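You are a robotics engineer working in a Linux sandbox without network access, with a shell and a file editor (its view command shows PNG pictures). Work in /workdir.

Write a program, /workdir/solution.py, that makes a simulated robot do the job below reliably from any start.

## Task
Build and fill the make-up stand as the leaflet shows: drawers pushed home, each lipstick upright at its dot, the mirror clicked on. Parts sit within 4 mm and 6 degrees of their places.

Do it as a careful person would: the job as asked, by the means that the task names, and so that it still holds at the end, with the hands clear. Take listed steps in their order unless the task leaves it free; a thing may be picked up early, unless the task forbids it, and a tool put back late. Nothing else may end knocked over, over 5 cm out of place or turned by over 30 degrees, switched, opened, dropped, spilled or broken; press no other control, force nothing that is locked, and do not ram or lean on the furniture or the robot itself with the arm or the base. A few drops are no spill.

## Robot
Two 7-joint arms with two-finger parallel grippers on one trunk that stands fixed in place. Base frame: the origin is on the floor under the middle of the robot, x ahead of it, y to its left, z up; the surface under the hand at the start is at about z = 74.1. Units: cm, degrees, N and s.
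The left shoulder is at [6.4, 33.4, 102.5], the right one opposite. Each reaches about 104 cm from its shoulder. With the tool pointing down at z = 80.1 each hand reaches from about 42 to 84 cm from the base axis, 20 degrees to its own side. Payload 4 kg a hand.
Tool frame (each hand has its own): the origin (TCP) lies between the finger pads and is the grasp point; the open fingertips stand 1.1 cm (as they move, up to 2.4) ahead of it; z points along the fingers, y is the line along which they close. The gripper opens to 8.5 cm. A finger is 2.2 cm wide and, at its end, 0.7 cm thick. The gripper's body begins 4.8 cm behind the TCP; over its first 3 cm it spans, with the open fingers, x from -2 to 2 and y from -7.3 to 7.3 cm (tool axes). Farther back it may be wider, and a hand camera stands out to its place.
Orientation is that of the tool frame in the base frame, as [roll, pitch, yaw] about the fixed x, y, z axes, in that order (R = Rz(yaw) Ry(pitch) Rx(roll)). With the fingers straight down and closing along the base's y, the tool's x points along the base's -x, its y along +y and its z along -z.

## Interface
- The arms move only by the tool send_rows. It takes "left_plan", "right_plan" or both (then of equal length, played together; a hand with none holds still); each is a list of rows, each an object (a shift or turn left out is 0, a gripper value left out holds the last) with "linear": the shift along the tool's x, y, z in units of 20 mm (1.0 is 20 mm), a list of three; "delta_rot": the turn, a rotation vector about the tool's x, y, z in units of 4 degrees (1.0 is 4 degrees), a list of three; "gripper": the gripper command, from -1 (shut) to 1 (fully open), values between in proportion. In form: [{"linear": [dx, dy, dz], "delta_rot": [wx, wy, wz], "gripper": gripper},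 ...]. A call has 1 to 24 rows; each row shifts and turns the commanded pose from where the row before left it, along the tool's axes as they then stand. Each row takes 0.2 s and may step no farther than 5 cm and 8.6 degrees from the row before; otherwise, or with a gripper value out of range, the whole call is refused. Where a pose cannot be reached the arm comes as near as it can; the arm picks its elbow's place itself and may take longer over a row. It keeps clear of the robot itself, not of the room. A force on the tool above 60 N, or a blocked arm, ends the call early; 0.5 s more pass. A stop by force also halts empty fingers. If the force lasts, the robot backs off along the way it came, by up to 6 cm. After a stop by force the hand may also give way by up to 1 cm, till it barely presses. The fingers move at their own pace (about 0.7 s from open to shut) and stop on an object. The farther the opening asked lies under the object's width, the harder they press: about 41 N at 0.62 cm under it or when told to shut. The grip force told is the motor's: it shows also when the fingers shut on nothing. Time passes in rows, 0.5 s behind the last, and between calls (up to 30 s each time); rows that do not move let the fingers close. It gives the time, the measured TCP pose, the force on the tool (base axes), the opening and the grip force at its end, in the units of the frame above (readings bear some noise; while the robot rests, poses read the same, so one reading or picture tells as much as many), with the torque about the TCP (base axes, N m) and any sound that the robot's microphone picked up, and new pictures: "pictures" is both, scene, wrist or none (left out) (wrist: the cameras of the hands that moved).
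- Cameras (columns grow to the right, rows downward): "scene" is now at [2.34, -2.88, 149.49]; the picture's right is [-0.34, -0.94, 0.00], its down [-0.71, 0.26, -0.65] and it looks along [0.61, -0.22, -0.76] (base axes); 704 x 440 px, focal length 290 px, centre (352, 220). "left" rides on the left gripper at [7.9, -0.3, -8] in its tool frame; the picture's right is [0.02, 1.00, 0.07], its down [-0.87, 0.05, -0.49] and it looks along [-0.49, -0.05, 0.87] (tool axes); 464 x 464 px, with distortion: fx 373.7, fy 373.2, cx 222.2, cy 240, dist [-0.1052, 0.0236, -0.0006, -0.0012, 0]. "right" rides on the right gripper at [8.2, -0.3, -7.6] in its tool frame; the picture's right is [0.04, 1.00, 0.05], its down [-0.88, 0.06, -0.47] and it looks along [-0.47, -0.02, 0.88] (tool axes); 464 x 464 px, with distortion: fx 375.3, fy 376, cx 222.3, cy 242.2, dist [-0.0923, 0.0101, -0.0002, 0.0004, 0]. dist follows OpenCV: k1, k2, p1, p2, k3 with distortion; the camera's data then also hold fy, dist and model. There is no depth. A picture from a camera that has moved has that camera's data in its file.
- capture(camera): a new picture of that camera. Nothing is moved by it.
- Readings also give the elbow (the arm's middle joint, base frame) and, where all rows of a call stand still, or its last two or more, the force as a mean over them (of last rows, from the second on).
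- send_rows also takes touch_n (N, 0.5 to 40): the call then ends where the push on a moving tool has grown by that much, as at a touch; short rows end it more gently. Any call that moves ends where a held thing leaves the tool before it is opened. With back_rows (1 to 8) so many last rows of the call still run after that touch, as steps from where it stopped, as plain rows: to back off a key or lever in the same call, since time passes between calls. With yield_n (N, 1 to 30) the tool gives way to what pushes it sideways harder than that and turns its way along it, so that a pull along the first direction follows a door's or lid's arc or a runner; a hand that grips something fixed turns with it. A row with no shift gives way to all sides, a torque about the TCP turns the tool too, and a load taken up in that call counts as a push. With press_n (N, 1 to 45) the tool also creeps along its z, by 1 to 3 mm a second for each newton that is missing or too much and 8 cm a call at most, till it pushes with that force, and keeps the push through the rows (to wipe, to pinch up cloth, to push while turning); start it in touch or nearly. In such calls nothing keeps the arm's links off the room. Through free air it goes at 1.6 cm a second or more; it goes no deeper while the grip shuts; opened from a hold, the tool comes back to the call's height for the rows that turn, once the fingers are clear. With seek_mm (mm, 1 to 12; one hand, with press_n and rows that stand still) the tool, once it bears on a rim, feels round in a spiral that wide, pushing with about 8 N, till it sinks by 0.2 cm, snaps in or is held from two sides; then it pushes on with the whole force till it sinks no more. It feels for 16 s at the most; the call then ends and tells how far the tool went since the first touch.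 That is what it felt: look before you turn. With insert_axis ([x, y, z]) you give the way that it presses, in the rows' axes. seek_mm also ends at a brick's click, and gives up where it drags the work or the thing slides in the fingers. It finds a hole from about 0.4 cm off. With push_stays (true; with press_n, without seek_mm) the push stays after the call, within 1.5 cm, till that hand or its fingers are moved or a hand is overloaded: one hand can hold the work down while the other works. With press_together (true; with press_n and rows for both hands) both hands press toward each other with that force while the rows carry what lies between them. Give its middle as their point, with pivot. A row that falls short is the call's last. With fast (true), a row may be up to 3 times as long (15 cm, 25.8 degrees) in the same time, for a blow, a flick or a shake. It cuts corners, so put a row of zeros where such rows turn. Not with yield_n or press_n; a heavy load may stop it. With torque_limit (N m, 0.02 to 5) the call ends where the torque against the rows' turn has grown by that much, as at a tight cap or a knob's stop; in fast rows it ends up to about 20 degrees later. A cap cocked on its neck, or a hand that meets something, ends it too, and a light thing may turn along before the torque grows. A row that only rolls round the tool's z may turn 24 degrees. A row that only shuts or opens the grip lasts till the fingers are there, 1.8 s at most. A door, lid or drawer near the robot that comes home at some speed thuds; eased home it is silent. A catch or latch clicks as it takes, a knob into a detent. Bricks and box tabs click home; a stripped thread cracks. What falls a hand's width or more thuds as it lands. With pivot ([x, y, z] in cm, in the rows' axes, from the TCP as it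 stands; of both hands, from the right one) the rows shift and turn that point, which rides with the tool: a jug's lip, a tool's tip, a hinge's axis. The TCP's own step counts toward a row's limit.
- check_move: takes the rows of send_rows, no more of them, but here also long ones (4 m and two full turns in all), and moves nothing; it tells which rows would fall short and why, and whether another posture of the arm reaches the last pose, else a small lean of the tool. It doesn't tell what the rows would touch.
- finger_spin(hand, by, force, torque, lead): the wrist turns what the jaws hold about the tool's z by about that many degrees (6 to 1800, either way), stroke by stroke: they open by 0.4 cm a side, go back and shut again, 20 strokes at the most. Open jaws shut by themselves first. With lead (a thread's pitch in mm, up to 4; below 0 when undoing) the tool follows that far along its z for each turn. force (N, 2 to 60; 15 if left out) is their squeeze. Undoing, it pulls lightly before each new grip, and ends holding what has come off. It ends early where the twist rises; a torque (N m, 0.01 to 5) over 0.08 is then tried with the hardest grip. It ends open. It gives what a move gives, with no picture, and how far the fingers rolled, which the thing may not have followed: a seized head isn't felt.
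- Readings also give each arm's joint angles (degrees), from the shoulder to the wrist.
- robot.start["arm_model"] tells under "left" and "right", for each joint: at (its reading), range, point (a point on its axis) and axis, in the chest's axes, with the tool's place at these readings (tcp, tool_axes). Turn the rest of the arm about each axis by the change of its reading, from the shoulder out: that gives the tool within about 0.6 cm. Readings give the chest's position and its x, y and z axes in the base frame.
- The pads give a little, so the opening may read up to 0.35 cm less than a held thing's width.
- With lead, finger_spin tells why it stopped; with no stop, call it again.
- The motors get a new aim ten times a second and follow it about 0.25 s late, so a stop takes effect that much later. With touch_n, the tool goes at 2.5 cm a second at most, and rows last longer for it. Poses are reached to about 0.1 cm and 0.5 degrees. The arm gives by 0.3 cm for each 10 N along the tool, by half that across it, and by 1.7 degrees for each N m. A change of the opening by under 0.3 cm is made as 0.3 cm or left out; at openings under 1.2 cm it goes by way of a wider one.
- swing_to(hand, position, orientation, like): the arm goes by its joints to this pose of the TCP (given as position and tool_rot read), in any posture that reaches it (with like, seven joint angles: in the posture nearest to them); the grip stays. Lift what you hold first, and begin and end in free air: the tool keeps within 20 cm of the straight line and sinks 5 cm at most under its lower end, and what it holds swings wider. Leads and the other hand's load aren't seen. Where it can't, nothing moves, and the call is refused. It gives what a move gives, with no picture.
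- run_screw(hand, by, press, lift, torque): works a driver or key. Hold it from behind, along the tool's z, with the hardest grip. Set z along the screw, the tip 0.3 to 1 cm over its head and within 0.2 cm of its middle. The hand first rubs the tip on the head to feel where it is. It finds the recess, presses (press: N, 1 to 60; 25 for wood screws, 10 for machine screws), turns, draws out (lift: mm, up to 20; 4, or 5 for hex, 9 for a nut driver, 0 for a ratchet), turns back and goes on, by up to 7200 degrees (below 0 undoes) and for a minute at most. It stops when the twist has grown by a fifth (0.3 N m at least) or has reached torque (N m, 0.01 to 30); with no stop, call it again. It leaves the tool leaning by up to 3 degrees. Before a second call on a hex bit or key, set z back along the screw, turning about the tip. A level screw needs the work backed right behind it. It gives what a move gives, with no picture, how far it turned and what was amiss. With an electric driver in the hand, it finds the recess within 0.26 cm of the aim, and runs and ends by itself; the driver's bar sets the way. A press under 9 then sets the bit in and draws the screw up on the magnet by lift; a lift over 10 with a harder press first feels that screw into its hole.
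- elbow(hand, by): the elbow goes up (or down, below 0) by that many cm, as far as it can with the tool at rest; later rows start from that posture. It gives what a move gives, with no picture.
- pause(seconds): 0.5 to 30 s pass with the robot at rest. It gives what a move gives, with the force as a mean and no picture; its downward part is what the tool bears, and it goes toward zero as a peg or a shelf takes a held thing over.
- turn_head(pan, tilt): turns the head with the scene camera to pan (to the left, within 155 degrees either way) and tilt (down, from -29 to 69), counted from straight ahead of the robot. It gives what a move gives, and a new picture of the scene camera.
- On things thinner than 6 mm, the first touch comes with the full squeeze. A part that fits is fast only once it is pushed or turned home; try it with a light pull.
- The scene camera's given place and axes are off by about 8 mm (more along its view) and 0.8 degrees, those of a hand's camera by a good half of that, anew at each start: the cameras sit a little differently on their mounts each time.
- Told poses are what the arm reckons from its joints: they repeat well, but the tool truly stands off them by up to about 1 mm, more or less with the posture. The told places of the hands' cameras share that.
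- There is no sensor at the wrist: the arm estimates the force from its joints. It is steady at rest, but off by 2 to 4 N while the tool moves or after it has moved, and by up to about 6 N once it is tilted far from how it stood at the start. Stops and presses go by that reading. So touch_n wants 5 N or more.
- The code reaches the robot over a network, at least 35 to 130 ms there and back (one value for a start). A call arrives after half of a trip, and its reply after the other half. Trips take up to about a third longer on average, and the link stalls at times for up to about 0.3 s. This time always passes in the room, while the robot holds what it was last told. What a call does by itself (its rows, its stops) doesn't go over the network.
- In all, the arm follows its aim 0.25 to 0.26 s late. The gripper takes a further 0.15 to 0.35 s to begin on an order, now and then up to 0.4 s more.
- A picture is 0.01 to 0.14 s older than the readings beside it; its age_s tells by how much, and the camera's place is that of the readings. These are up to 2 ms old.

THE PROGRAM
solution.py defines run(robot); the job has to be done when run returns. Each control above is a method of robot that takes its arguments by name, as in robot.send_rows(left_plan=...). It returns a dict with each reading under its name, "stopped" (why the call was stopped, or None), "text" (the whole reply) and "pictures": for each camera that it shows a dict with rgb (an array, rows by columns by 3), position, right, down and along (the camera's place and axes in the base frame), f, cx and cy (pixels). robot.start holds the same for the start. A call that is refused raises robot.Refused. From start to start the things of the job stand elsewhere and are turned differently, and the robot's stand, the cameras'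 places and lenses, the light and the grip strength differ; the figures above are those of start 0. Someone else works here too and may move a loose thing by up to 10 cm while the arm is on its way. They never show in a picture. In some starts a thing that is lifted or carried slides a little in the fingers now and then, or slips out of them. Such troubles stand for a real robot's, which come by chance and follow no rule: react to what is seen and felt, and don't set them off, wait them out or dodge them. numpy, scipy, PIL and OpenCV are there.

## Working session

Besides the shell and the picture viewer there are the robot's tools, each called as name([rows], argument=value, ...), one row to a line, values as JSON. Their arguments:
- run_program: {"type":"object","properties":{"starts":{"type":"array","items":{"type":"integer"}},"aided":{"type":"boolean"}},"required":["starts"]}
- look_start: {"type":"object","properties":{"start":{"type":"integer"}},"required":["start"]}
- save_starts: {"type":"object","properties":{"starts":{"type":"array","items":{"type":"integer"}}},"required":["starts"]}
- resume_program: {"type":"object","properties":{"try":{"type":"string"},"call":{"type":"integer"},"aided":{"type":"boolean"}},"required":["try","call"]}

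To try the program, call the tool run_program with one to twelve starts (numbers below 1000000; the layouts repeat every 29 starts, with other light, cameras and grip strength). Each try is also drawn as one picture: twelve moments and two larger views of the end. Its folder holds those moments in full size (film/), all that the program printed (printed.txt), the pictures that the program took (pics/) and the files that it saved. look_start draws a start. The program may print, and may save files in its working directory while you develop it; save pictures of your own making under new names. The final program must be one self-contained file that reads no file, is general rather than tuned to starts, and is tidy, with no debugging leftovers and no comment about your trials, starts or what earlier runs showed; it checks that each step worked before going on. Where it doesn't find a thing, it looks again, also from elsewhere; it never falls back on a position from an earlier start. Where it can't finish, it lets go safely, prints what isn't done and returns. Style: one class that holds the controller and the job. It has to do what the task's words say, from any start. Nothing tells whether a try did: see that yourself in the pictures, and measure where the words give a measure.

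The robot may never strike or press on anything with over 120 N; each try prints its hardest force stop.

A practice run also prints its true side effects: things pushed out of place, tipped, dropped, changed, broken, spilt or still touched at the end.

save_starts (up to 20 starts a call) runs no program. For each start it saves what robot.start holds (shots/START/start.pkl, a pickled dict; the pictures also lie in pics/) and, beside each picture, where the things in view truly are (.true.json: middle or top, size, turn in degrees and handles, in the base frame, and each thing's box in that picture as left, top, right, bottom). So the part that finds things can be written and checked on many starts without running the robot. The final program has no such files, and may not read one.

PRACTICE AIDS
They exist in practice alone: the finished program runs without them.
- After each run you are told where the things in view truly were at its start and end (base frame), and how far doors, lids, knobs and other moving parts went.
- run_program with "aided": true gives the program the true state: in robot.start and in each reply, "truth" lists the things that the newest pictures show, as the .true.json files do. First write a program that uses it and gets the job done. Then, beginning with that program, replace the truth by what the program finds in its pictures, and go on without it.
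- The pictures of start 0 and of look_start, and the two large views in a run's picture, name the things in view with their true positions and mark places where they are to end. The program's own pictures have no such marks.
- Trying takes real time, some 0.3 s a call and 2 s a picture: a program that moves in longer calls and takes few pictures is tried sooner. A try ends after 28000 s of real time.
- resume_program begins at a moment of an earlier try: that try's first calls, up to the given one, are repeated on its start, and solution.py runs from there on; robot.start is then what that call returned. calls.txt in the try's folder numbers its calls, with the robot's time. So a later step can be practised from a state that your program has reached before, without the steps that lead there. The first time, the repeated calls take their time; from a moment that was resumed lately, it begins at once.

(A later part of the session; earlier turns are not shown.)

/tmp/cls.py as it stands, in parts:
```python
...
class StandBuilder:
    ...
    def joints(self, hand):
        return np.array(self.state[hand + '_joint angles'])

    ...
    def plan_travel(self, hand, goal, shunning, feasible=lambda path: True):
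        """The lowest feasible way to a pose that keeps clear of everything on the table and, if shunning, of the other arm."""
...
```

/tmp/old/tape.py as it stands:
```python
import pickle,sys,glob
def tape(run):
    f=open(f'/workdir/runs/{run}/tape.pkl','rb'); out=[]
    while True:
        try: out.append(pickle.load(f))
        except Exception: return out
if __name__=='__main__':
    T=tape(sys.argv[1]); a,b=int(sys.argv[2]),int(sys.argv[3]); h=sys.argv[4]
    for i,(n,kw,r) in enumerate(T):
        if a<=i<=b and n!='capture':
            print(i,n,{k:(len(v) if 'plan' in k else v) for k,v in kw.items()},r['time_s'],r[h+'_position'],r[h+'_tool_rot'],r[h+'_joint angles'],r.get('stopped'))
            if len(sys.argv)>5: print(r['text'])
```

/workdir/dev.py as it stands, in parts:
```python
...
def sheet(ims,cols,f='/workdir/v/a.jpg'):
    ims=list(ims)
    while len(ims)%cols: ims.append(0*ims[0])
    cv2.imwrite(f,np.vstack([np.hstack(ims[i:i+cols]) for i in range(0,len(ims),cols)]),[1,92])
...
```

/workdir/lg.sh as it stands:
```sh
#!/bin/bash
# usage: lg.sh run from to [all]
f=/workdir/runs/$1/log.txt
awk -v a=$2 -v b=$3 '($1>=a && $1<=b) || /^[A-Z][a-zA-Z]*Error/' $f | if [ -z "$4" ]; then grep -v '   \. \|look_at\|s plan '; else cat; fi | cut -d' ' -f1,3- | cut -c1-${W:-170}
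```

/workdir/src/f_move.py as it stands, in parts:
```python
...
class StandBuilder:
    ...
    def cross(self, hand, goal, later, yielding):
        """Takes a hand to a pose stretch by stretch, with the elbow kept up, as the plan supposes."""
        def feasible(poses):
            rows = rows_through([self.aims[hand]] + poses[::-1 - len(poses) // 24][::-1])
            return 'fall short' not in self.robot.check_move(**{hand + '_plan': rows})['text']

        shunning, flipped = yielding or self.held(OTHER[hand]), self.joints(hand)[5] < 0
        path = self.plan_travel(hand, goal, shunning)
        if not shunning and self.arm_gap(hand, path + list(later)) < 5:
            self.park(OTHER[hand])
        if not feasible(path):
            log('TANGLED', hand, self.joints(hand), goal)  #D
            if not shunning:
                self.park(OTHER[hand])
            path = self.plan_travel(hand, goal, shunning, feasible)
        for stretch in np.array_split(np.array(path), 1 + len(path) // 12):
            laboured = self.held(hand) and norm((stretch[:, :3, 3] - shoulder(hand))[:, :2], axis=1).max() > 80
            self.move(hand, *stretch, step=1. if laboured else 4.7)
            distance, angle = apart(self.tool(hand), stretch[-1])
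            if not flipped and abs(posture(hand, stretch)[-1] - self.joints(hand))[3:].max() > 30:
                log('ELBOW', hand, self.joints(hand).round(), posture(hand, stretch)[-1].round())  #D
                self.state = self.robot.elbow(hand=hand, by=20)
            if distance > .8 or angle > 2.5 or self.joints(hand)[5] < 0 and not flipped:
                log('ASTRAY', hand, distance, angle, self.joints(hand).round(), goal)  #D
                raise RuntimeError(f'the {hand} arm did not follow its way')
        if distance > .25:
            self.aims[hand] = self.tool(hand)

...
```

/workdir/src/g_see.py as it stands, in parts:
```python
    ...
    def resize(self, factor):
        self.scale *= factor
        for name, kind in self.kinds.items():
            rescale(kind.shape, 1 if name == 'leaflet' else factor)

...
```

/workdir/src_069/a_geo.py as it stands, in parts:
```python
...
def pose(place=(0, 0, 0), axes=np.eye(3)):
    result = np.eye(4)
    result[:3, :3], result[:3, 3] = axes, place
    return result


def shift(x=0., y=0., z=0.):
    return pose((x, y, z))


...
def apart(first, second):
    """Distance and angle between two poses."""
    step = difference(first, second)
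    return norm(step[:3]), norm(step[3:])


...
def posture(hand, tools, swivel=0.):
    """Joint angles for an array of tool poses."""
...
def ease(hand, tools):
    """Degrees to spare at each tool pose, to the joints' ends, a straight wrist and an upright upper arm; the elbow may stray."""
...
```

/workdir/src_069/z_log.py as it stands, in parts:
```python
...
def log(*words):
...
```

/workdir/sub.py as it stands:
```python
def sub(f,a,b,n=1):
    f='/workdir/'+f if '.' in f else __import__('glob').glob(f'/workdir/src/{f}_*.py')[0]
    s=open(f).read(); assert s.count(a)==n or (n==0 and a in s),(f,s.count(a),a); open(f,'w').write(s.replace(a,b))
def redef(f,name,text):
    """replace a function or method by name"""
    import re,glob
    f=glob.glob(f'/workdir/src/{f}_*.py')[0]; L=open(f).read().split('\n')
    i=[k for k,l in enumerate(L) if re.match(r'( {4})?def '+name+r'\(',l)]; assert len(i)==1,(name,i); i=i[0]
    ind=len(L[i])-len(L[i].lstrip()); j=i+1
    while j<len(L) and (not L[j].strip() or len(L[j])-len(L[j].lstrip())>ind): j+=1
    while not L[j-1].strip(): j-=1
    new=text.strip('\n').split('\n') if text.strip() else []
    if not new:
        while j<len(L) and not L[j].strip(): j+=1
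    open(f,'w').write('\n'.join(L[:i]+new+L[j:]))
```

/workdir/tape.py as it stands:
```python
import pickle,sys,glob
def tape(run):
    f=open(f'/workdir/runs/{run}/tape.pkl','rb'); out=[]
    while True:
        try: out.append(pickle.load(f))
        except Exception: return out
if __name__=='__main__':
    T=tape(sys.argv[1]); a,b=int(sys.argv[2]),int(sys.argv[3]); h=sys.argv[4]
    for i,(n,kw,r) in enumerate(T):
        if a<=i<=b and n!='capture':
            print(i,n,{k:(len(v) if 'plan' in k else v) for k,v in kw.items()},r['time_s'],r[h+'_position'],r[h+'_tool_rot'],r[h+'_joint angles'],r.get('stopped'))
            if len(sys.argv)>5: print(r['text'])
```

```bash
cd /workdir && cat src/i_plan.py; cat > t_ease.py <<'E'
from dev import *
import re
for l in __import__('os').popen('grep -h ASTRAY runs/0[56]*/log.txt'):
    h=l.split()[3]; v=np.array(re.findall(r'\[(.*?)\]',l)[1].split(),float); T=pose(v[:3],Rotation.from_euler('xyz',v[3:],degrees=True).as_matrix())
    Ts=[T,shift(z=-4)@T,T@shift(z=7)]
    q=np.array([posture(h,Ts,s) for s in (0,-25,25)]).transpose(2,0,1); b=q[5]*np.exp(1j*np.radians(q[4]))
    print(' '.join(l.split()[3:13]),ease(h,Ts).round(),q[5,:,0].round(),q[4,:,0].round(),(2*(abs(np.linspace(b[0],b[1:],5)).min((0,1))-8)).round())
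E
python t_ease.py
```

```text
    # ------------------------------------------------------------ planning grips

    def size_grips(self):
        """Gives each grip its tool pose in the part's frame, and keeps those in which only the pads touch the part."""
        for kind in self.kinds.values():
            sized = []
            for grip in kind.grips:
                width = grip.width * self.scale
                frame = pose(grip.point * self.scale) @ grip.axes @ shift(z=grip.reach - fingertip(width))
                points = apply(inverse(frame), kind.shape.skin)
                beyond = (abs(points[:, 1]) > width / 2 + .06) | (points[:, 2] < -4.2)
                if gap_to(hand_shape(round(width, 1)), pose(), points[beyond], 1) > .25:
                    sized.append(Record(**{**vars(grip), 'width': width, 'frame': frame}))
            kind.grips = sized
        for grip in PUSHES:
            frame = pose(grip.point * self.scale) @ grip.axes @ shift(z=1 - fingertip(0))
            for _ in range(6):
                frame = shift(y=gap_to(hand_shape(0.), frame, self.kinds['drawer'].shape.skin, 9)) @ frame
            self.pushes.append(Record(frame=frame, cost=grip.cost + .002 * grip.lean ** 2))

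    def hold_costs(self, hand, tools):
        tilts = np.degrees(np.arccos(np.clip(-tools[:, 2, 2], -1, 1)))
        near = (tilts < 72) & (norm(wrists(tools) - shoulder(hand), axis=1) < UPPER_ARM + FOREARM)
        costs = np.full(len(tools), np.inf)
        if near.any():
            costs[near] = self.strain(hand, tools[near]) + .002 * tilts[near] ** 2
        return costs

    def holds(self, part, hand, places, grip):
        """The ways for a hand to reach a part with one grip at any of the places, the cheapest first."""
        turns = self.kinds[part.name].turns
        poses = (np.reshape(places, (-1, 1, 4, 4)) @ turns).reshape(-1, 4, 4)
        costs = self.hold_costs(hand, poses @ grip.frame) + grip.cost / 2
        return [Record(hand=hand, grip=grip, pose=poses[i], place=i // len(turns), turned=turns[i % len(turns)], cost=costs[i])
                for i in np.argsort(costs) if costs[i] < np.inf]

    def present_holds(self, part, places):
        """The ways to bring a held part to any of the places, as it now lies in the fingers."""
        return self.holds(part, part.hand, places, Record(**{**vars(part.grip), 'frame': inverse(part.pose), 'cost': 0}))

    def fit_hand(self, part, frame, grip, points, rises=(0, 2.5, 5)):
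        """What it costs to have the hand on a part at a pose, and the opening to come and go with."""
        tool = frame @ grip.frame
        shut = self.clearance(hand_shape(round(grip.width, 1)), [shift(z=rise) @ tool for rise in rises], points, 1.5)
        best = -1., None
        for play in (1.2, .7, .35, .27, .17) if shut > .08 else ():
            opening = round(min(grip.width + 2 * play, WIDE_OPEN), 1)
            body, way_in = hand_shape(opening), [tool @ shift(z=-back) for back in (0, 1.5, 3.5, STAND_OFF)]
            around = self.clearance(body, way_in, points, 1.5)
            own = max(self.clearance(body, way_in, apply(frame, part.shape.skin), play), .1 * bool(part.hand))
            best = max(best, (min(around, shut, 1.3 * own), opening))
            if around > play and own > play / 2:
                break
        return (2.5 / best[0] - 1.6 if best[0] > .08 else np.inf), best[1]

    def best_hold(self, part, holds, points, limit=np.inf, extra=lambda hold: 0.):
        """The cheapest of the holds for which there is room, if it costs less than the limit."""
        best = None
        for hold in holds:
            if hold.cost >= limit:
                break
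            hold.cost += extra(hold)
            if hold.cost < limit:
                squeeze, hold.opening = self.fit_hand(part, hold.pose, hold.grip, points)
                hold.cost += squeeze
            if hold.cost < limit:
                best, limit = hold, hold.cost
        return best

    def plan_carry(self, part, places, extra=lambda hold: 0., limit=np.inf):
        """The best way for one hand to take a part to one of the places, or None; extra adds to the cost of the last hold."""
        points, best = self.obstacles([part]), None
        pairs = [(self.holds(part, hand, [part.pose], grip), self.holds(part, hand, places, grip))
                 for hand in SIDES for grip in self.kinds[part.name].grips]
        for takes, puts in sorted(filter(all, pairs), key=lambda pair: pair[0][0].cost + pair[1][0].cost):
            take = self.best_hold(part, takes, points, limit - puts[0].cost)
            put = take and self.best_hold(part, puts, points, limit - take.cost, extra)
            if put:
                limit = take.cost + put.cost
                best = Record(part=part, take=take, put=put, meeting=None, cost=limit, failures=0)
        log_plan(best, part)  #D
        return best

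    def plan_handover(self, part, places, extra=lambda hold: 0., limit=np.inf):
        """The best way to take a part with one hand and put it in one of the places with the other, or None."""
        kind, points, best = self.kinds[part.name], self.obstacles([part]), None
        takes, puts = ([hold for hand in SIDES for grip in kind.grips
                        for hold in [self.best_hold(part, self.holds(part, hand, poses, grip), points, limit - HANDOVER, more)]
                        if hold] for poses, more in (([part.pose], lambda hold: 0.), (places, extra)))
        pairs = [(take, put) for take in takes for put in puts if take.hand != put.hand]
        for take, put in sorted(pairs, key=lambda pair: pair[0].cost + pair[1].cost):
            cost = take.cost + put.cost + HANDOVER
            for turned in kind.turns[::max(kind.symmetry // 4, 1)] if cost + 6 < limit else ():
                meeting = self.plan_meeting(part, take, put, turned, points)
                if meeting and cost + meeting.cost < limit:
                    limit = cost + meeting.cost
                    best = Record(part=part, take=take, put=put, meeting=meeting, cost=limit, failures=0)
        log_plan(best, part)  #D
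        return best

    def plan_meeting(self, part, take, put, turned, points):
        """Where in the air two hands can both hold a part, as the hold of the second; None if they are in each other's way."""
        frames = {take.hand: take.grip.frame, put.hand: turned @ put.grip.frame}
        left, right = (apply(frames[hand], [(0, 0, 1), (0, 0, -6), (0, 0, -16)]) for hand in SIDES)
        if (norm(left - right, axis=1) < [2.4, 5.5, 11.5]).any():
            return None
        giver = np.vstack([apply(frames[take.hand], hand_shape(round(take.grip.width + play, 1), True).skin) for play in (0, 1.2)])
        opening = round(min(put.grip.width + 1.4, WIDE_OPEN), 1)
        gap = min(gap_to(hand_shape(opening), frames[put.hand] @ shift(z=-back), giver, 2.5) for back in (0, 3, STAND_OFF))
        if gap < .8:
            return None
        level = aligning(left[2] - right[2], Y)
        ahead = apply(level, (left + right)[0] - (left + right)[2])
        level = turn(Y, heading([-ahead[2], ahead[0]])) @ level @ pose(-(left + right)[0] / 2)
        choices = np.array(list(itertools.product((56, 48, 64), (0, -14, 14), (20, 28, 36), (0, -25, 25), (0, -25, -50), (0, -30, 30))))
        poses = np.array([shift(x, y, self.height + z) @ turn(Z, yaw) @ turn(Y, pitch) @ turn(X, roll)
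                          for x, y, z, roll, pitch, yaw in choices]) @ level
        costs = sum(self.strain(hand, poses @ frames[hand], 12) for hand in SIDES) + abs(choices - choices[0]) @ [0, .1, .3, .03, .03, .03]
        for index in np.argsort(costs)[:np.isfinite(costs).sum()]:
            bodies = [(part.shape, poses[index])] + [(hand_shape(WIDE_OPEN), poses[index] @ frames[hand]) for hand in SIDES]
            if all(self.clearance(body, [frame], points, 4) > 3.9 for body, frame in bodies):
                return Record(hand=put.hand, grip=put.grip, offered=poses[index], turned=turned, opening=opening,
                              cost=costs[index] / 2 + 8 / gap - 3.2)
        return None
left 0.25 0.27 [77 36 44 115 39 -20 163] [19. 11. 15.] [18. 20. 34.] [ 151. -143.  124.] [15. 29. 17.]
right 0.09 0.26 [97 19 67 104 165 -29 37] [31. 38. 40.] [81. 84. 84.] [  0.  18. -18.] [147. 132. 122.]
right 1.08 1.52 [-35 13 -22 88 4 79 13] [31. 38. 40.] [81. 84. 84.] [  0.  18. -18.] [147. 132. 122.]
right 0.13 0.09 [9 80 -66 72 -54 -1 66] [35. 39. 29.] [41. 25. 56.] [-115. -105. -126.] [35. 39. 29.]
right 0.11 0.28 [60 30 23 120 -8 -14 -13] [18.  9. 16.] [20. 39. 17.] [ 139.  119. -149.] [14. 27. 19.]
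left 0.06 0.30 [-13 33 -11 120 50 -14 -26] [ 7. 11. 13.] [18. 40. 11.] [-121. -109.  141.] [ 2. 15. 10.]
left 0.19 0.48 [-14 44 -56 113 50 -14 -83] [24. 22. 29.] [45. 67. 23.] [-111. -114. -116.] [31. 39. 29.]
left 1.30 1.40 [16 53 23 62 -29 81 -33] [37. 42. 47.] [75. 80. 75.] [-11. -34.  13.] [130. 121. 111.]
left 0.06 0.18 [-19 34 -19 120 34 -11 -8] [ 7. 10. 14.] [19. 40. 12.] [-122. -110.  142.] [ 3. 16. 11.]
right 0.09 0.23 [-17 62 -21 64 -150 -18 -10] [19. 12. 25.] [18. 21. 28.] [-19.  44. -66.] [16.  9. 24.]
right 16.91 5.12 [47 27 -16 88 63 55 90] [23. 20. 17.] [40. 62. 19.] [84. 96. 59.] [23. 20. 17.]
right 0.08 0.24 [22 68 -30 75 52 -26 -65] [33. 30. 27.] [41. 27. 53.] [-130. -128. -137.] [38. 44. 27.]
right 21.06 5.82 [7 48 -108 107 91 80 175] [18. 14. 17.] [17. 35. 19.] [ 147.  121. -141.] [13. 27. 17.]
right 0.18 0.29 [32 34 -20 118 16 -13 26] [16. 11. 17.] [19. 16. 39.] [-136.  146. -117.] [11. 24. 16.]
left 0.33 0.42 [7 61 -41 90 60 -18 -94] [34. 40. 29.] [43. 61. 25.] [-118. -124. -117.] [34. 40. 29.]
left 0.36 0.30 [-3 78 -72 93 -35 -18 -174] [34. 37. 27.] [42. 59. 25.] [-125. -128. -131.] [34. 41. 27.]
left 0.18 0.31 [50 46 55 110 -50 -9 14] [41. 31. 29.] [29. 34. 40.] [ 11. -37.  51.] [41. 29. 27.]
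left 0.02 0.25 [-11 33 -9 120 50 -14 -28] [ 7. 12. 13.] [18. 40. 11.] [-121. -109.  140.] [ 2. 15. 10.]
left 0.13 0.42 [-29 38 -40 117 60 -6 -18] [-5.  6.  1.] [28. 52.  5.] [-101. -103. -125.] [-5.  6.  1.]
left 0.14 0.42 [-16 32 -21 118 78 -17 -41] [-5.  5.  1.] [28. 52.  5.] [-100. -102. -123.] [-5.  5.  1.]
left 0.11 0.22 [-17 33 -22 117 79 -17 -41] [-5.  5.  1.] [28. 52.  5.] [-100. -102. -123.] [-5.  5.  1.]
```

```bash
cd /workdir && cat > e38.py <<'E'
from sub import *
sub('f','''"""Takes a hand to a pose stretch by stretch, with the elbow kept up, as the plan supposes."""''','''"""Takes a hand to a pose stretch by stretch, with the elbow kept up, as the plan supposes. A wrist that flips on
        arrival is put up with only where the pose has been tried before."""''')
sub('f',"""        path = self.plan_travel(hand, goal, shunning)
        if not shunning and""","""        tried = sum(side == hand and sum(apart(tool, goal)) < 8 for side, tool in self.awkward) > 1
        path = self.plan_travel(hand, goal, shunning)
        if not shunning and""")
sub('f',"""            if distance > .8 or angle > 2.5 or self.joints(hand)[5] < 0 and not flipped:
""","""            bearable = self.joints(hand)[5] > 0 or flipped or tried and apart(stretch[-1], goal)[0] < .1
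            if distance > .8 or angle > 2.5 or not bearable:
""")
E
python e38.py; cat extra.py; ls runs/069_start199/state_*; echo /workdir/runs/069_start199/state_269.pkl > resume.txt; python build.py recover
```

```text
StandBuilder.missed = []


def one_step(self):
    self.advance()
    self.advance()


def stock(self):
    s = self.scale; self.kinds = all_kinds(); self.scale = 1.; self.resize(s); self.pushes = []; self.size_grips()
    for t in self.things + self.lost: t.shape = self.kinds[t.name].shape
    self.take_stock()
    self.advance()
    self.advance()


StandBuilder.one_step, StandBuilder.stock = one_step, stock


def recover(self):
    s = self.scale; self.kinds = all_kinds(); self.scale = 1.; self.resize(s); self.pushes = []; self.size_grips()
    for t in self.things + self.lost: t.shape = self.kinds[t.name].shape
    n, work, advance = len(self.stand), StandBuilder.work, StandBuilder.advance
    def first(self):
        StandBuilder.work = work
        raise RuntimeError('resumed')
    def adv(self):
        if len(self.stand) > n: raise EOFError('recovered')
        return advance(self)
    StandBuilder.work, StandBuilder.advance = first, adv
    self.run()


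StandBuilder.recover = recover


def go_on(self):
    s = self.scale; self.kinds = all_kinds(); self.scale = 1.; self.resize(s); self.pushes = []; self.size_grips()
    for t in self.things + self.lost: t.shape = self.kinds[t.name].shape
    n, advance = len(self.stand), StandBuilder.advance
    def adv(self):
        if len(self.stand) > n and not self.open_drawers(): raise EOFError('recovered')
        return advance(self)
    StandBuilder.advance = adv
    self.run()


StandBuilder.go_on = go_on


StandBuilder.noop = lambda self: self.robot.pause(seconds=.5)
runs/069_start199/state_114.pkl
runs/069_start199/state_143.pkl
runs/069_start199/state_178.pkl
runs/069_start199/state_207.pkl
runs/069_start199/state_238.pkl
runs/069_start199/state_251.pkl
runs/069_start199/state_269.pkl
runs/069_start199/state_301.pkl
runs/069_start199/state_310.pkl
runs/069_start199/state_344.pkl
runs/069_start199/state_353.pkl
runs/069_start199/state_414.pkl
runs/069_start199/state_445.pkl
runs/069_start199/state_453.pkl
runs/069_start199/state_483.pkl
runs/069_start199/state_510.pkl
runs/069_start199/state_544.pkl
runs/069_start199/state_570.pkl
runs/069_start199/state_602.pkl
runs/069_start199/state_630.pkl
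runs/069_start199/state_666.pkl
runs/069_start199/state_692.pkl
runs/069_start199/state_721.pkl
runs/069_start199/state_752.pkl
runs/069_start199/state_777.pkl
runs/069_start199/state_802.pkl
runs/069_start199/state_836.pkl
runs/069_start199/state_866.pkl
runs/069_start199/state_904.pkl
runs/069_start199/state_938.pkl
2728 lines
```

resume_program(try="069_start199", call=269)

```text
start 199: the program ran to its end; ended at 501 s after 57 calls; force stops 0; side effects: none; picture: runs/072_start199/film.png
truly, at the start (base frame, cm): make-up stand base middle [60.7, 18.6, 74.9], turned 139.0 degrees; upright panel middle [64.2, 63.2, 78.1], turned 118.0 degrees; upright panel middle [66.0, 59.8, 78.1], turned 117.0 degrees; upright panel middle [67.8, 56.4, 78.1], turned 118.0 degrees; white back panel middle [62.5, 66.7, 77.8], turned -153.0 degrees; pink drawer middle [45.9, 40.0, 76.9], turned -70.0 degrees; pink drawer middle [61.5, 41.5, 76.9], turned -83.0 degrees; top deck middle [92.6, -7.3, 76.0], turned 119.0 degrees; ruby lipstick middle [68.2, -3.8, 77.7], turned -74.0 degrees; rose lipstick middle [72.4, -16.4, 77.7], turned -98.0 degrees; coral lipstick middle [70.2, 2.5, 77.7], turned -107.0 degrees; plum lipstick middle [63.0, -7.2, 77.7], turned -96.0 degrees; cocoa lipstick middle [74.8, -10.7, 77.7], turned -54.0 degrees; onyx lipstick middle [74.3, -0.6, 77.7], turned 71.0 degrees; black powder brush middle [54.7, -2.4, 81.1], turned -99.0 degrees; teal shadow brush middle [58.7, -21.3, 80.3], turned 166.0 degrees
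truly, at the end (base frame, cm): make-up stand base middle [60.7, 18.5, 74.9], turned 139.0 degrees; upright panel middle [60.7, 18.4, 78.4], turned -41.0 degrees; upright panel middle [69.3, 11.0, 78.4], turned -41.0 degrees; upright panel middle [52.1, 25.9, 78.4], turned -41.0 degrees; white back panel middle [56.6, 13.7, 77.9], turned 139.0 degrees; pink drawer middle [45.9, 40.0, 76.9], turned -70.0 degrees; pink drawer middle [61.5, 41.5, 76.9], turned -83.0 degrees; top deck middle [60.5, 18.1, 82.9], turned 139.0 degrees; ruby lipstick middle [68.2, -3.8, 77.7], turned -74.0 degrees; rose lipstick middle [72.4, -16.4, 77.7], turned -98.0 degrees; coral lipstick middle [70.2, 2.5, 77.7], turned -107.0 degrees; plum lipstick middle [63.0, -7.2, 77.7], turned -96.0 degrees; cocoa lipstick middle [74.8, -10.7, 77.7], turned -54.0 degrees; onyx lipstick middle [74.3, -0.6, 77.7], turned 71.0 degrees; black powder brush middle [54.7, -2.4, 81.1], turned -99.0 degrees; teal shadow brush middle [58.7, -21.3, 80.3], turned 166.0 degrees
Mishap: resumed.
elf.stand) > n: raise EOFError('recovered')
                            ^^^^^^^^^^^^^^^^^^^^^^^^^^^
EOFError: recovered

calls 326 real 122
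```

```bash
cd /workdir && ./lg.sh 072_start199 0 999 | grep -v still | tail -22; python build.py
```

```text
0 resumed /workdir/runs/069_start199/state_269.pkl
269 MISHAP resumed first
269 POINT mishap
270 UNFLIP left [-29 38 -40 117 60 -6 -18]
270 travel fault left 7.67 ease -7.67 [-1 28 0 117 -103 22 138] 0 10 over 0.00 [60.23 19.2 90.01 -179.5 -45 -41.2] [67.63 19.61 121.54 -112.7 -56 -97.2]
301 measure base 0.75 [-0.04 0.01 -0.04 -0.43 -0.08 0.01] [-0.07 0 -0.01 -0.03 0.08 0.04] [-0.08 0 -0.01 -0.03 0.07 0.04] [-0.01 0 -0.06 0.03 -0.01 0]
301 POINT 5
302 measure deck 0.67 [0 0 0 -0.01 0 0.01]
302 travel fault left 5.19 ease -5.19 [-1 30 0 118 -101 28 134] 15 16 over 0.00 [44.25 60.78 107.94 179.9 -0.2 -0.3] [60.19 19.16 90.1 -179.6 -45 -41.2]
309 ELBOW left [-34 41 -49 117 -10 -3 54] [-1 30 0 118 -101 28 134]
315 measure deck 0.72 [0.02 0 0.02 0 -0.01 0.03] base 0.79 [0.04 -0.04 0.01 -0.01 -0.04 0.06] [0.02 0.01 -0.04 -0.04 0.04 -0.05]
318 short deck 0.05
322 measure deck 0.72 [0.02 0.01 0.03 0.04 0 0.05] base 0.81 [0 -0.04 0.02 -0.01 0 0.09] [0.03 0.02 -0.01 0.02 0.05 -0.07]
326 measure deck 0.75 [-0.11 -0.01 0.12 0.14 0.45 0.04] base 0.82 [-0.05 0.02 0.01 -0.02 0.01 -0.07] [0.03 0.01 -0.05 -0.02 0.01 -0.07]
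326 PLACED deck [-0.05 -0.02 0.03 0.12 0.09 -0.33]
326 POINT 6
326 Traceback (most recent call last):
EOFError:
2675 lines
```

run_program(starts=[178,180,181,182,184,185,186,195])

```text
start 178: the program ran to its end; ended at 1511 s after 877 calls; force stops 0; side effects: none; picture: runs/073_start178/film.png
truly, at the start (base frame, cm): make-up stand base middle [73.0, -6.4, 73.9], turned 172.0 degrees; upright panel middle [63.2, 40.1, 77.2], turned 101.0 degrees; upright panel middle [63.9, 36.2, 77.2], turned 101.0 degrees; upright panel middle [64.7, 32.4, 77.2], turned 101.0 degrees; white back panel middle [62.4, 43.9, 76.9], turned -169.0 degrees; pink drawer middle [48.3, 10.4, 75.9], turned -168.0 degrees; pink drawer middle [62.1, 17.3, 75.9], turned 167.0 degrees; top deck middle [75.7, -40.4, 75.1], turned -55.0 degrees; ruby lipstick middle [62.0, -17.3, 76.8], turned -80.0 degrees; rose lipstick middle [58.5, -27.6, 76.8], turned -75.0 degrees; coral lipstick middle [44.0, -37.4, 76.8], turned -60.0 degrees; plum lipstick middle [77.4, -19.0, 76.8], turned -104.0 degrees; cocoa lipstick middle [59.1, -41.4, 76.8], turned -115.0 degrees; onyx lipstick middle [51.4, -32.1, 76.8], turned -53.0 degrees; black powder brush middle [48.8, -8.0, 80.2], turned 79.0 degrees; teal shadow brush middle [47.7, -12.2, 79.4], turned -125.0 degrees
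truly, at the end (base frame, cm): make-up stand base middle [55.5, 5.8, 73.9], turned 143.0 degrees; upright panel middle [46.1, 12.6, 77.5], turned -36.0 degrees; upright panel middle [55.4, 5.7, 77.5], turned -36.0 degrees; upright panel middle [64.7, -1.2, 77.5], turned 143.0 degrees; white back panel middle [51.7, 0.6, 77.0], turned 144.0 degrees; pink drawer middle [51.3, 9.9, 77.3], turned 143.0 degrees; pink drawer middle [60.6, 3.0, 77.3], turned 143.0 degrees; top deck middle [55.2, 5.4, 82.1], turned 144.0 degrees; ruby lipstick middle [62.4, 0.4, 85.1], turned -41.0 degrees; rose lipstick middle [59.6, 2.4, 85.1], turned -50.0 degrees; coral lipstick middle [56.8, 4.6, 85.1], turned 53.0 degrees; plum lipstick middle [53.9, 6.7, 85.1], turned -127.0 degrees; cocoa lipstick middle [51.2, 8.8, 85.1], turned -32.0 degrees; onyx lipstick middle [48.3, 10.9, 85.1], turned 0.0 degrees; black powder brush middle [44.6, 7.4, 87.7], turned 57.0 degrees; teal shadow brush middle [48.0, 4.9, 86.9], turned -101.0 degrees
The stand is built and filled.
calls 877 real 1490

start 180: the program ran to its end; ended at 1523 s after 974 calls; force stops 0; side effects: none; picture: runs/073_start180/film.png
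truly, at the start (base frame, cm): make-up stand base middle [70.1, 14.7, 74.7], turned 104.0 degrees; upright panel middle [57.5, 60.6, 78.1], turned 100.0 degrees; upright panel middle [58.1, 56.7, 78.1], turned 100.0 degrees; upright panel middle [58.8, 52.8, 78.1], turned -80.0 degrees; white back panel middle [55.2, 65.7, 77.7], turned -172.0 degrees; pink drawer middle [48.6, 30.5, 76.7], turned -77.0 degrees; pink drawer middle [66.5, 38.1, 76.7], turned -56.0 degrees; top deck middle [88.4, -17.0, 75.8], turned 153.0 degrees; ruby lipstick middle [65.1, -27.2, 77.6], turned 71.0 degrees; rose lipstick middle [63.7, -17.6, 77.6], turned 42.0 degrees; coral lipstick middle [75.0, -1.9, 77.6], turned -17.0 degrees; plum lipstick middle [69.2, -4.6, 77.6], turned -105.0 degrees; cocoa lipstick middle [60.3, -0.4, 77.6], turned 167.0 degrees; onyx lipstick middle [65.0, -9.6, 77.6], turned -68.0 degrees; black powder brush middle [54.1, -3.5, 81.1], turned -117.0 degrees; teal shadow brush middle [55.3, -7.8, 80.3], turned -36.0 degrees
truly, at the end (base frame, cm): make-up stand base middle [61.0, 11.5, 74.7], turned -167.0 degrees; upright panel middle [49.6, 8.7, 78.3], turned -166.0 degrees; upright panel middle [61.1, 11.4, 78.3], turned 13.0 degrees; upright panel middle [72.5, 14.1, 78.3], turned -167.0 degrees; white back panel middle [62.5, 5.1, 77.8], turned -167.0 degrees; pink drawer middle [55.2, 10.8, 78.1], turned -167.0 degrees; pink drawer middle [66.6, 13.6, 78.1], turned -167.0 degrees; top deck middle [61.2, 11.0, 83.0], turned -166.0 degrees; ruby lipstick middle [69.8, 13.5, 86.0], turned 130.0 degrees; rose lipstick middle [66.3, 12.5, 86.0], turned 55.0 degrees; coral lipstick middle [62.9, 11.7, 86.0], turned -19.0 degrees; plum lipstick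 middle [59.4, 10.8, 86.0], turned -92.0 degrees; cocoa lipstick middle [55.9, 10.0, 86.0], turned 120.0 degrees; onyx lipstick middle [52.4, 9.2, 86.0], turned -54.0 degrees; black powder brush middle [71.9, 8.7, 88.7], turned -148.0 degrees; teal shadow brush middle [56.8, 5.0, 87.9], turned -82.0 degrees
Mishap: the back panel is not where it was.
Mishap: the fingers did not close on the back panel.
Mishap: no hand can put the back panel aside.
Mishap: no hand can put the back panel aside.
The stand is built and filled.
calls 974 real 1508

start 181: the program ran to its end; ended at 1300 s after 788 calls; force stops 0; side effects: none; picture: runs/073_start181/film.png
truly, at the start (base frame, cm): make-up stand base middle [70.4, 16.1, 74.9], turned 101.0 degrees; upright panel middle [50.9, 52.9, 78.2], turned 118.0 degrees; upright panel middle [52.7, 49.5, 78.2], turned 118.0 degrees; upright panel middle [54.6, 46.1, 78.2], turned 118.0 degrees; white back panel middle [47.1, 57.9, 77.4], turned -157.0 degrees; pink drawer middle [50.5, 22.3, 76.9], turned 18.0 degrees; pink drawer middle [63.6, 35.5, 76.9], turned -74.0 degrees; top deck middle [77.4, -12.9, 76.1], turned 121.0 degrees; ruby lipstick middle [54.8, -13.7, 77.8], turned -156.0 degrees; rose lipstick middle [58.6, 0.7, 77.8], turned -40.0 degrees; coral lipstick middle [59.4, -4.6, 77.8], turned -16.0 degrees; plum lipstick middle [63.4, -16.4, 77.8], turned 56.0 degrees; cocoa lipstick middle [58.7, -22.4, 77.8], turned -151.0 degrees; onyx lipstick middle [56.0, -7.0, 77.8], turned 70.0 degrees; black powder brush middle [47.1, -3.3, 81.1], turned 165.0 degrees; teal shadow brush middle [52.3, -21.9, 80.4], turned -164.0 degrees
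truly, at the end (base frame, cm): make-up stand base middle [55.5, 10.1, 74.9], turned 115.0 degrees; upright panel middle [55.4, 10.1, 78.4], turned 115.0 degrees; upright panel middle [60.2, -0.3, 78.4], turned 115.0 degrees; upright panel middle [50.7, 20.4, 78.4], turned 115.0 degrees; white back panel middle [49.7, 7.5, 78.0], turned -65.0 degrees; pink drawer middle [53.8, 15.6, 78.3], turned 115.0 degrees; pink drawer middle [58.5, 5.2, 78.3], turned 115.0 degrees; top deck middle [55.1, 9.9, 83.0], turned 115.0 degrees; ruby lipstick middle [59.0, 2.1, 86.0], turned -72.0 degrees; rose lipstick middle [57.5, 5.3, 86.0], turned -44.0 degrees; coral lipstick middle [56.1, 8.5, 86.0], turned -35.0 degrees; plum lipstick middle [54.7, 11.6, 86.0], turned 81.0 degrees; cocoa lipstick middle [53.2, 14.8, 86.0], turned -68.0 degrees; onyx lipstick middle [51.7, 18.0, 86.0], turned 78.0 degrees; black powder brush middle [46.9, 16.7, 88.6], turned -170.0 degrees; teal shadow brush middle [48.6, 12.9, 87.8], turned -125.0 degrees
The stand is built and filled.
calls 788 real 1304

start 182: the program ran to its end; ended at 1251 s after 765 calls; force stops 0; side effects: none; picture: runs/073_start182/film.png
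truly, at the start (base frame, cm): make-up stand base middle [69.6, 9.0, 73.8], turned 169.0 degrees; upright panel middle [70.6, 49.7, 77.0], turned 127.0 degrees; upright panel middle [71.9, 47.7, 77.0], turned 129.0 degrees; upright panel middle [74.3, 44.7, 77.0], turned 129.0 degrees; white back panel middle [67.1, 53.6, 76.6], turned 39.0 degrees; pink drawer middle [58.0, 30.8, 75.8], turned -91.0 degrees; pink drawer middle [75.5, 29.4, 75.8], turned 99.0 degrees; top deck middle [79.9, -25.2, 74.9], turned 70.0 degrees; ruby lipstick middle [66.4, -10.1, 76.6], turned -128.0 degrees; rose lipstick middle [58.1, -45.1, 76.6], turned -158.0 degrees; coral lipstick middle [56.8, -25.8, 76.6], turned 105.0 degrees; plum lipstick middle [57.2, -31.3, 76.6], turned -93.0 degrees; cocoa lipstick middle [57.8, -8.1, 76.6], turned -133.0 degrees; onyx lipstick middle [73.2, -7.2, 76.6], turned 63.0 degrees; black powder brush middle [48.2, -7.8, 79.9], turned 155.0 degrees; teal shadow brush middle [48.4, -12.1, 79.1], turned 62.0 degrees
truly, at the end (base frame, cm): make-up stand base middle [60.5, 3.3, 73.8], turned -175.0 degrees; upright panel middle [60.5, 3.2, 77.2], turned 6.0 degrees; upright panel middle [71.7, 4.3, 77.2], turned 5.0 degrees; upright panel middle [49.3, 2.2, 77.2], turned 6.0 degrees; pink drawer middle [54.9, 3.4, 77.1], turned -175.0 degrees; pink drawer middle [66.1, 4.5, 77.1], turned -175.0 degrees; top deck middle [60.5, 2.9, 81.7], turned -174.0 degrees; ruby lipstick middle [69.1, 3.9, 84.6], turned -138.0 degrees; rose lipstick middle [65.6, 3.6, 84.6], turned -122.0 degrees; coral lipstick middle [62.2, 3.4, 84.6], turned 81.0 degrees; plum lipstick middle [58.8, 2.9, 84.6], turned -58.0 degrees; cocoa lipstick middle [55.4,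 2.6, 84.6], turned 145.0 degrees; onyx lipstick middle [52.0, 2.3, 84.6], turned 54.0 degrees; black powder brush middle [70.4, -0.8, 87.2], turned 161.0 degrees; teal shadow brush middle [55.6, -2.2, 86.5], turned 22.0 degrees; teal shadow brush middle [66.3, -1.2, 86.5], turned 35.0 degrees
The stand is built and filled.
calls 765 real 1261

start 184: the program ran to its end; ended at 124 s after 264 calls; force stops 0; side effects: none; picture: runs/073_start184/film.png
truly, at the start (base frame, cm): make-up stand base middle [56.7, -22.3, 75.5], turned -174.0 degrees; upright panel middle [69.9, 20.1, 78.8], turned 79.0 degrees; upright panel middle [69.9, 15.9, 78.8], turned 77.0 degrees; upright panel middle [68.4, 10.7, 78.8], turned 79.0 degrees; white back panel middle [70.7, 23.9, 78.0], turned 169.0 degrees; pink drawer middle [50.5, -0.4, 77.5], turned -47.0 degrees; pink drawer middle [68.9, -4.3, 77.5], turned -85.0 degrees; top deck middle [77.1, -53.7, 76.6], turned 96.0 degrees; ruby lipstick middle [58.5, -54.7, 78.3], turned -99.0 degrees; rose lipstick middle [61.1, -37.3, 78.3], turned 75.0 degrees; coral lipstick middle [71.7, -34.2, 78.3], turned 169.0 degrees; plum lipstick middle [39.1, -67.9, 78.3], turned -66.0 degrees; cocoa lipstick middle [45.9, -63.7, 78.3], turned -172.0 degrees; onyx lipstick middle [59.5, -45.2, 78.3], turned -160.0 degrees; black powder brush middle [47.7, -36.5, 81.7], turned 42.0 degrees; teal shadow brush middle [42.4, -48.3, 80.9], turned -76.0 degrees
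truly, at the end (base frame, cm): make-up stand base middle [56.7, -22.3, 75.5], turned -174.0 degrees; upright panel middle [69.9, 20.1, 78.8], turned 79.0 degrees; upright panel middle [69.9, 15.9, 78.8], turned 77.0 degrees; upright panel middle [68.4, 10.7, 78.8], turned 79.0 degrees; white back panel middle [70.7, 23.9, 78.0], turned 169.0 degrees; pink drawer middle [50.5, -0.4, 77.5], turned -47.0 degrees; pink drawer middle [68.9, -4.3, 77.5], turned -85.0 degrees; top deck middle [77.1, -53.7, 76.6], turned 96.0 degrees; ruby lipstick middle [58.5, -54.7, 78.3], turned -99.0 degrees; rose lipstick middle [61.1, -37.3, 78.3], turned 75.0 degrees; coral lipstick middle [71.7, -34.2, 78.3], turned 169.0 degrees; plum lipstick middle [39.1, -67.9, 78.3], turned -66.0 degrees; cocoa lipstick middle [45.9, -63.7, 78.3], turned -172.0 degrees; onyx lipstick middle [59.5, -45.2, 78.3], turned -160.0 degrees; black powder brush middle [47.7, -36.5, 81.7], turned 42.0 degrees; teal shadow brush middle [42.4, -48.3, 80.9], turned -76.0 degrees
Mishap: max() iterable argument is empty.
Mishap: max() iterable argument is empty.
Mishap: max() iterable argument is empty.
Mishap: max() iterable argument is empty.
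Mishap: max() iterable argument is empty.
Mishap: max() iterable argument is empty.
Mishap: max() iterable argument is empty.
Mishap: max() iterable argument is empty.
Mishap: max() iterable argument is empty.
Not done: the whole stand.
calls 264 real 231

start 185: the program ran to its end; ended at 1348 s after 780 calls; force stops 0; side effects: none; picture: runs/073_start185/film.png
truly, at the start (base frame, cm): make-up stand base middle [69.9, 13.7, 75.5], turned 115.0 degrees; upright panel middle [56.8, 53.6, 78.7], turned 66.0 degrees; upright panel middle [54.0, 50.7, 78.7], turned 64.0 degrees; upright panel middle [53.6, 48.2, 78.7], turned 66.0 degrees; white back panel middle [58.3, 58.6, 78.3], turned 156.0 degrees; pink drawer middle [47.9, 20.8, 77.4], turned 176.0 degrees; pink drawer middle [69.3, 36.5, 77.4], turned -58.0 degrees; top deck middle [83.1, -26.5, 76.6], turned 61.0 degrees; ruby lipstick middle [62.3, -35.2, 78.2], turned -91.0 degrees; rose lipstick middle [58.9, -22.4, 78.2], turned -180.0 degrees; coral lipstick middle [58.7, -13.1, 78.2], turned 8.0 degrees; plum lipstick middle [63.5, -24.4, 78.2], turned -144.0 degrees; cocoa lipstick middle [68.4, -6.6, 78.2], turned -48.0 degrees; onyx lipstick middle [55.0, 3.0, 78.2], turned 162.0 degrees; black powder brush middle [53.5, -15.5, 81.6], turned 61.0 degrees; teal shadow brush middle [53.3, -19.8, 80.8], turned -149.0 degrees
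truly, at the end (base frame, cm): make-up stand base middle [55.3, 7.8, 75.5], turned 131.0 degrees; upright panel middle [47.8, 16.1, 78.9], turned 132.0 degrees; upright panel middle [55.2, 7.7, 78.9], turned -48.0 degrees; upright panel middle [62.6, -0.7, 78.9], turned -49.0 degrees; white back panel middle [50.6, 3.7, 78.4], turned 131.0 degrees; pink drawer middle [59.5, 4.0, 78.8], turned 131.0 degrees; pink drawer middle [52.1, 12.4, 78.8], turned 131.0 degrees; top deck middle [55.0, 7.4, 83.4], turned 131.0 degrees; ruby lipstick middle [60.9, 1.3, 86.3], turned -65.0 degrees; rose lipstick middle [58.6, 3.9, 86.3], turned 147.0 degrees; coral lipstick middle [56.2, 6.3, 86.3], turned 50.0 degrees; plum lipstick middle [54.0, 9.0, 86.3], turned -57.0 degrees; cocoa lipstick middle [51.8, 11.5, 86.3], turned 38.0 degrees; onyx lipstick middle [49.6, 14.0, 86.3], turned 174.0 degrees; black powder brush middle [45.2, 11.5, 88.9], turned 71.0 degrees; teal shadow brush middle [48.1, 8.4, 88.1], turned -167.0 degrees
The stand is built and filled.
calls 780 real 1353

start 186: the program ran to its end; ended at 1348 s after 842 calls; force stops 0; side effects: none; picture: runs/073_start186/film.png
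truly, at the start (base frame, cm): make-up stand base middle [74.8, -17.2, 74.8], turned -41.0 degrees; upright panel middle [72.8, 25.4, 78.1], turned 90.0 degrees; upright panel middle [72.8, 21.5, 78.1], turned 90.0 degrees; upright panel middle [72.8, 17.6, 78.1], turned 90.0 degrees; white back panel middle [72.9, 29.4, 77.7], turned 180.0 degrees; pink drawer middle [62.4, 5.2, 76.8], turned 68.0 degrees; pink drawer middle [82.2, 0.1, 76.8], turned -102.0 degrees; top deck middle [85.7, -44.5, 75.9], turned -179.0 degrees; ruby lipstick middle [62.0, -39.6, 77.6], turned 7.0 degrees; rose lipstick middle [54.3, -25.8, 77.6], turned -60.0 degrees; coral lipstick middle [59.2, -45.9, 77.6], turned 130.0 degrees; plum lipstick middle [79.0, -65.1, 77.6], turned 111.0 degrees; cocoa lipstick middle [66.1, -53.9, 77.6], turned -11.0 degrees; onyx lipstick middle [73.9, -59.9, 77.6], turned -135.0 degrees; black powder brush middle [55.1, -36.7, 81.1], turned -37.0 degrees; teal shadow brush middle [54.3, -41.1, 80.3], turned 163.0 degrees
truly, at the end (base frame, cm): make-up stand base middle [59.9, -16.8, 74.8], turned -86.0 degrees; upright panel middle [59.2, -5.3, 78.3], turned 94.0 degrees; upright panel middle [60.0, -16.8, 78.3], turned 95.0 degrees; upright panel middle [60.9, -28.3, 78.3], turned 95.0 degrees; white back panel middle [66.4, -16.3, 77.8], turned 94.0 degrees; pink drawer middle [58.8, -11.1, 78.2], turned -86.0 degrees; pink drawer middle [59.6, -22.6, 78.2], turned -86.0 degrees; top deck middle [60.4, -16.8, 83.0], turned -86.0 degrees; ruby lipstick middle [59.5, -7.9, 86.0], turned 42.0 degrees; rose lipstick middle [59.7, -11.5, 86.0], turned 5.0 degrees; coral lipstick middle [60.0, -15.0, 86.0], turned 163.0 degrees; plum lipstick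 middle [60.2, -18.6, 86.0], turned -140.0 degrees; cocoa lipstick middle [60.5, -22.0, 86.0], turned 24.0 degrees; onyx lipstick middle [60.7, -25.6, 86.0], turned -56.0 degrees; black powder brush middle [64.4, -6.7, 88.6], turned -48.0 degrees; teal shadow brush middle [65.5, -21.9, 87.8], turned -148.0 degrees
Mishap: the back panel does not go in.
The stand is built and filled.
calls 842 real 1427

start 195: the program ran to its end; ended at 1783 s after 1052 calls; force stops 0; side effects: none; picture: runs/073_start195/film.png
truly, at the start (base frame, cm): make-up stand base middle [68.8, 8.9, 75.5], turned 15.0 degrees; upright panel middle [61.4, 47.0, 78.8], turned 93.0 degrees; upright panel middle [60.4, 41.5, 78.8], turned 93.0 degrees; upright panel middle [62.7, 39.3, 78.8], turned 93.0 degrees; white back panel middle [61.3, 50.9, 78.4], turned -177.0 degrees; pink drawer middle [50.3, 26.8, 77.5], turned 4.0 degrees; pink drawer middle [70.5, 25.2, 77.5], turned -78.0 degrees; top deck middle [95.2, -8.3, 76.6], turned 98.0 degrees; ruby lipstick middle [73.1, -16.4, 78.3], turned 141.0 degrees; rose lipstick middle [81.2, -24.2, 78.3], turned -144.0 degrees; coral lipstick middle [85.0, -27.5, 78.3], turned 164.0 degrees; plum lipstick middle [82.2, -38.5, 78.3], turned 6.0 degrees; cocoa lipstick middle [68.1, -15.6, 78.3], turned -55.0 degrees; onyx lipstick middle [64.5, -11.9, 78.3], turned -85.0 degrees; black powder brush middle [60.1, -15.9, 81.7], turned -160.0 degrees; teal shadow brush middle [60.5, -20.2, 80.9], turned -64.0 degrees
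truly, at the end (base frame, cm): make-up stand base middle [59.5, 5.6, 75.5], turned -74.0 degrees; upright panel middle [56.4, 16.7, 79.0], turned -74.0 degrees; upright panel middle [59.7, 5.6, 79.0], turned -73.0 degrees; upright panel middle [62.9, -5.4, 79.0], turned 107.0 degrees; white back panel middle [65.7, 7.4, 78.5], turned -74.0 degrees; pink drawer middle [57.2, 10.9, 78.8], turned -74.0 degrees; pink drawer middle [60.5, -0.1, 78.8], turned -74.0 degrees; top deck middle [60.0, 5.8, 83.6], turned -74.0 degrees; ruby lipstick middle [57.4, 14.0, 86.6], turned 171.0 degrees; rose lipstick middle [58.3, 10.7, 86.6], turned -51.0 degrees; coral lipstick middle [59.3, 7.4, 86.6], turned -103.0 degrees; plum lipstick middle [60.3, 4.0, 86.6], turned 97.0 degrees; cocoa lipstick middle [61.3, 0.6, 86.6], turned -8.0 degrees; onyx lipstick middle [62.2, -2.8, 86.6], turned 4.0 degrees; black powder brush middle [61.8, 16.4, 89.2], turned 81.0 degrees; teal shadow brush middle [63.0, 12.3, 88.4], turned -92.0 degrees
Mishap: stopped in row 9 (left hand): the held thing left the tool.
Mishap: the back panel does not sit right.
The stand is built and filled.
calls 1052 real 1738
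```

```bash
cd /workdir; ./lg.sh 073_start184 0 60 | head -20; python - <<'E'
from dev import *
import glob
f=sorted(glob.glob('runs/073_start184/pics/*.png'))[:17]
f=[x for x in f if 'scene' not in x][2:14]
sheet([cv2.resize(cv2.imread(x),(260,260)) for x in f],6)
E
```

```text
22 MISHAP max() iterable argument is empty work>survey>table_colour
22 POINT mishap
43 MISHAP max() iterable argument is empty work>survey>table_colour
43 POINT mishap
```

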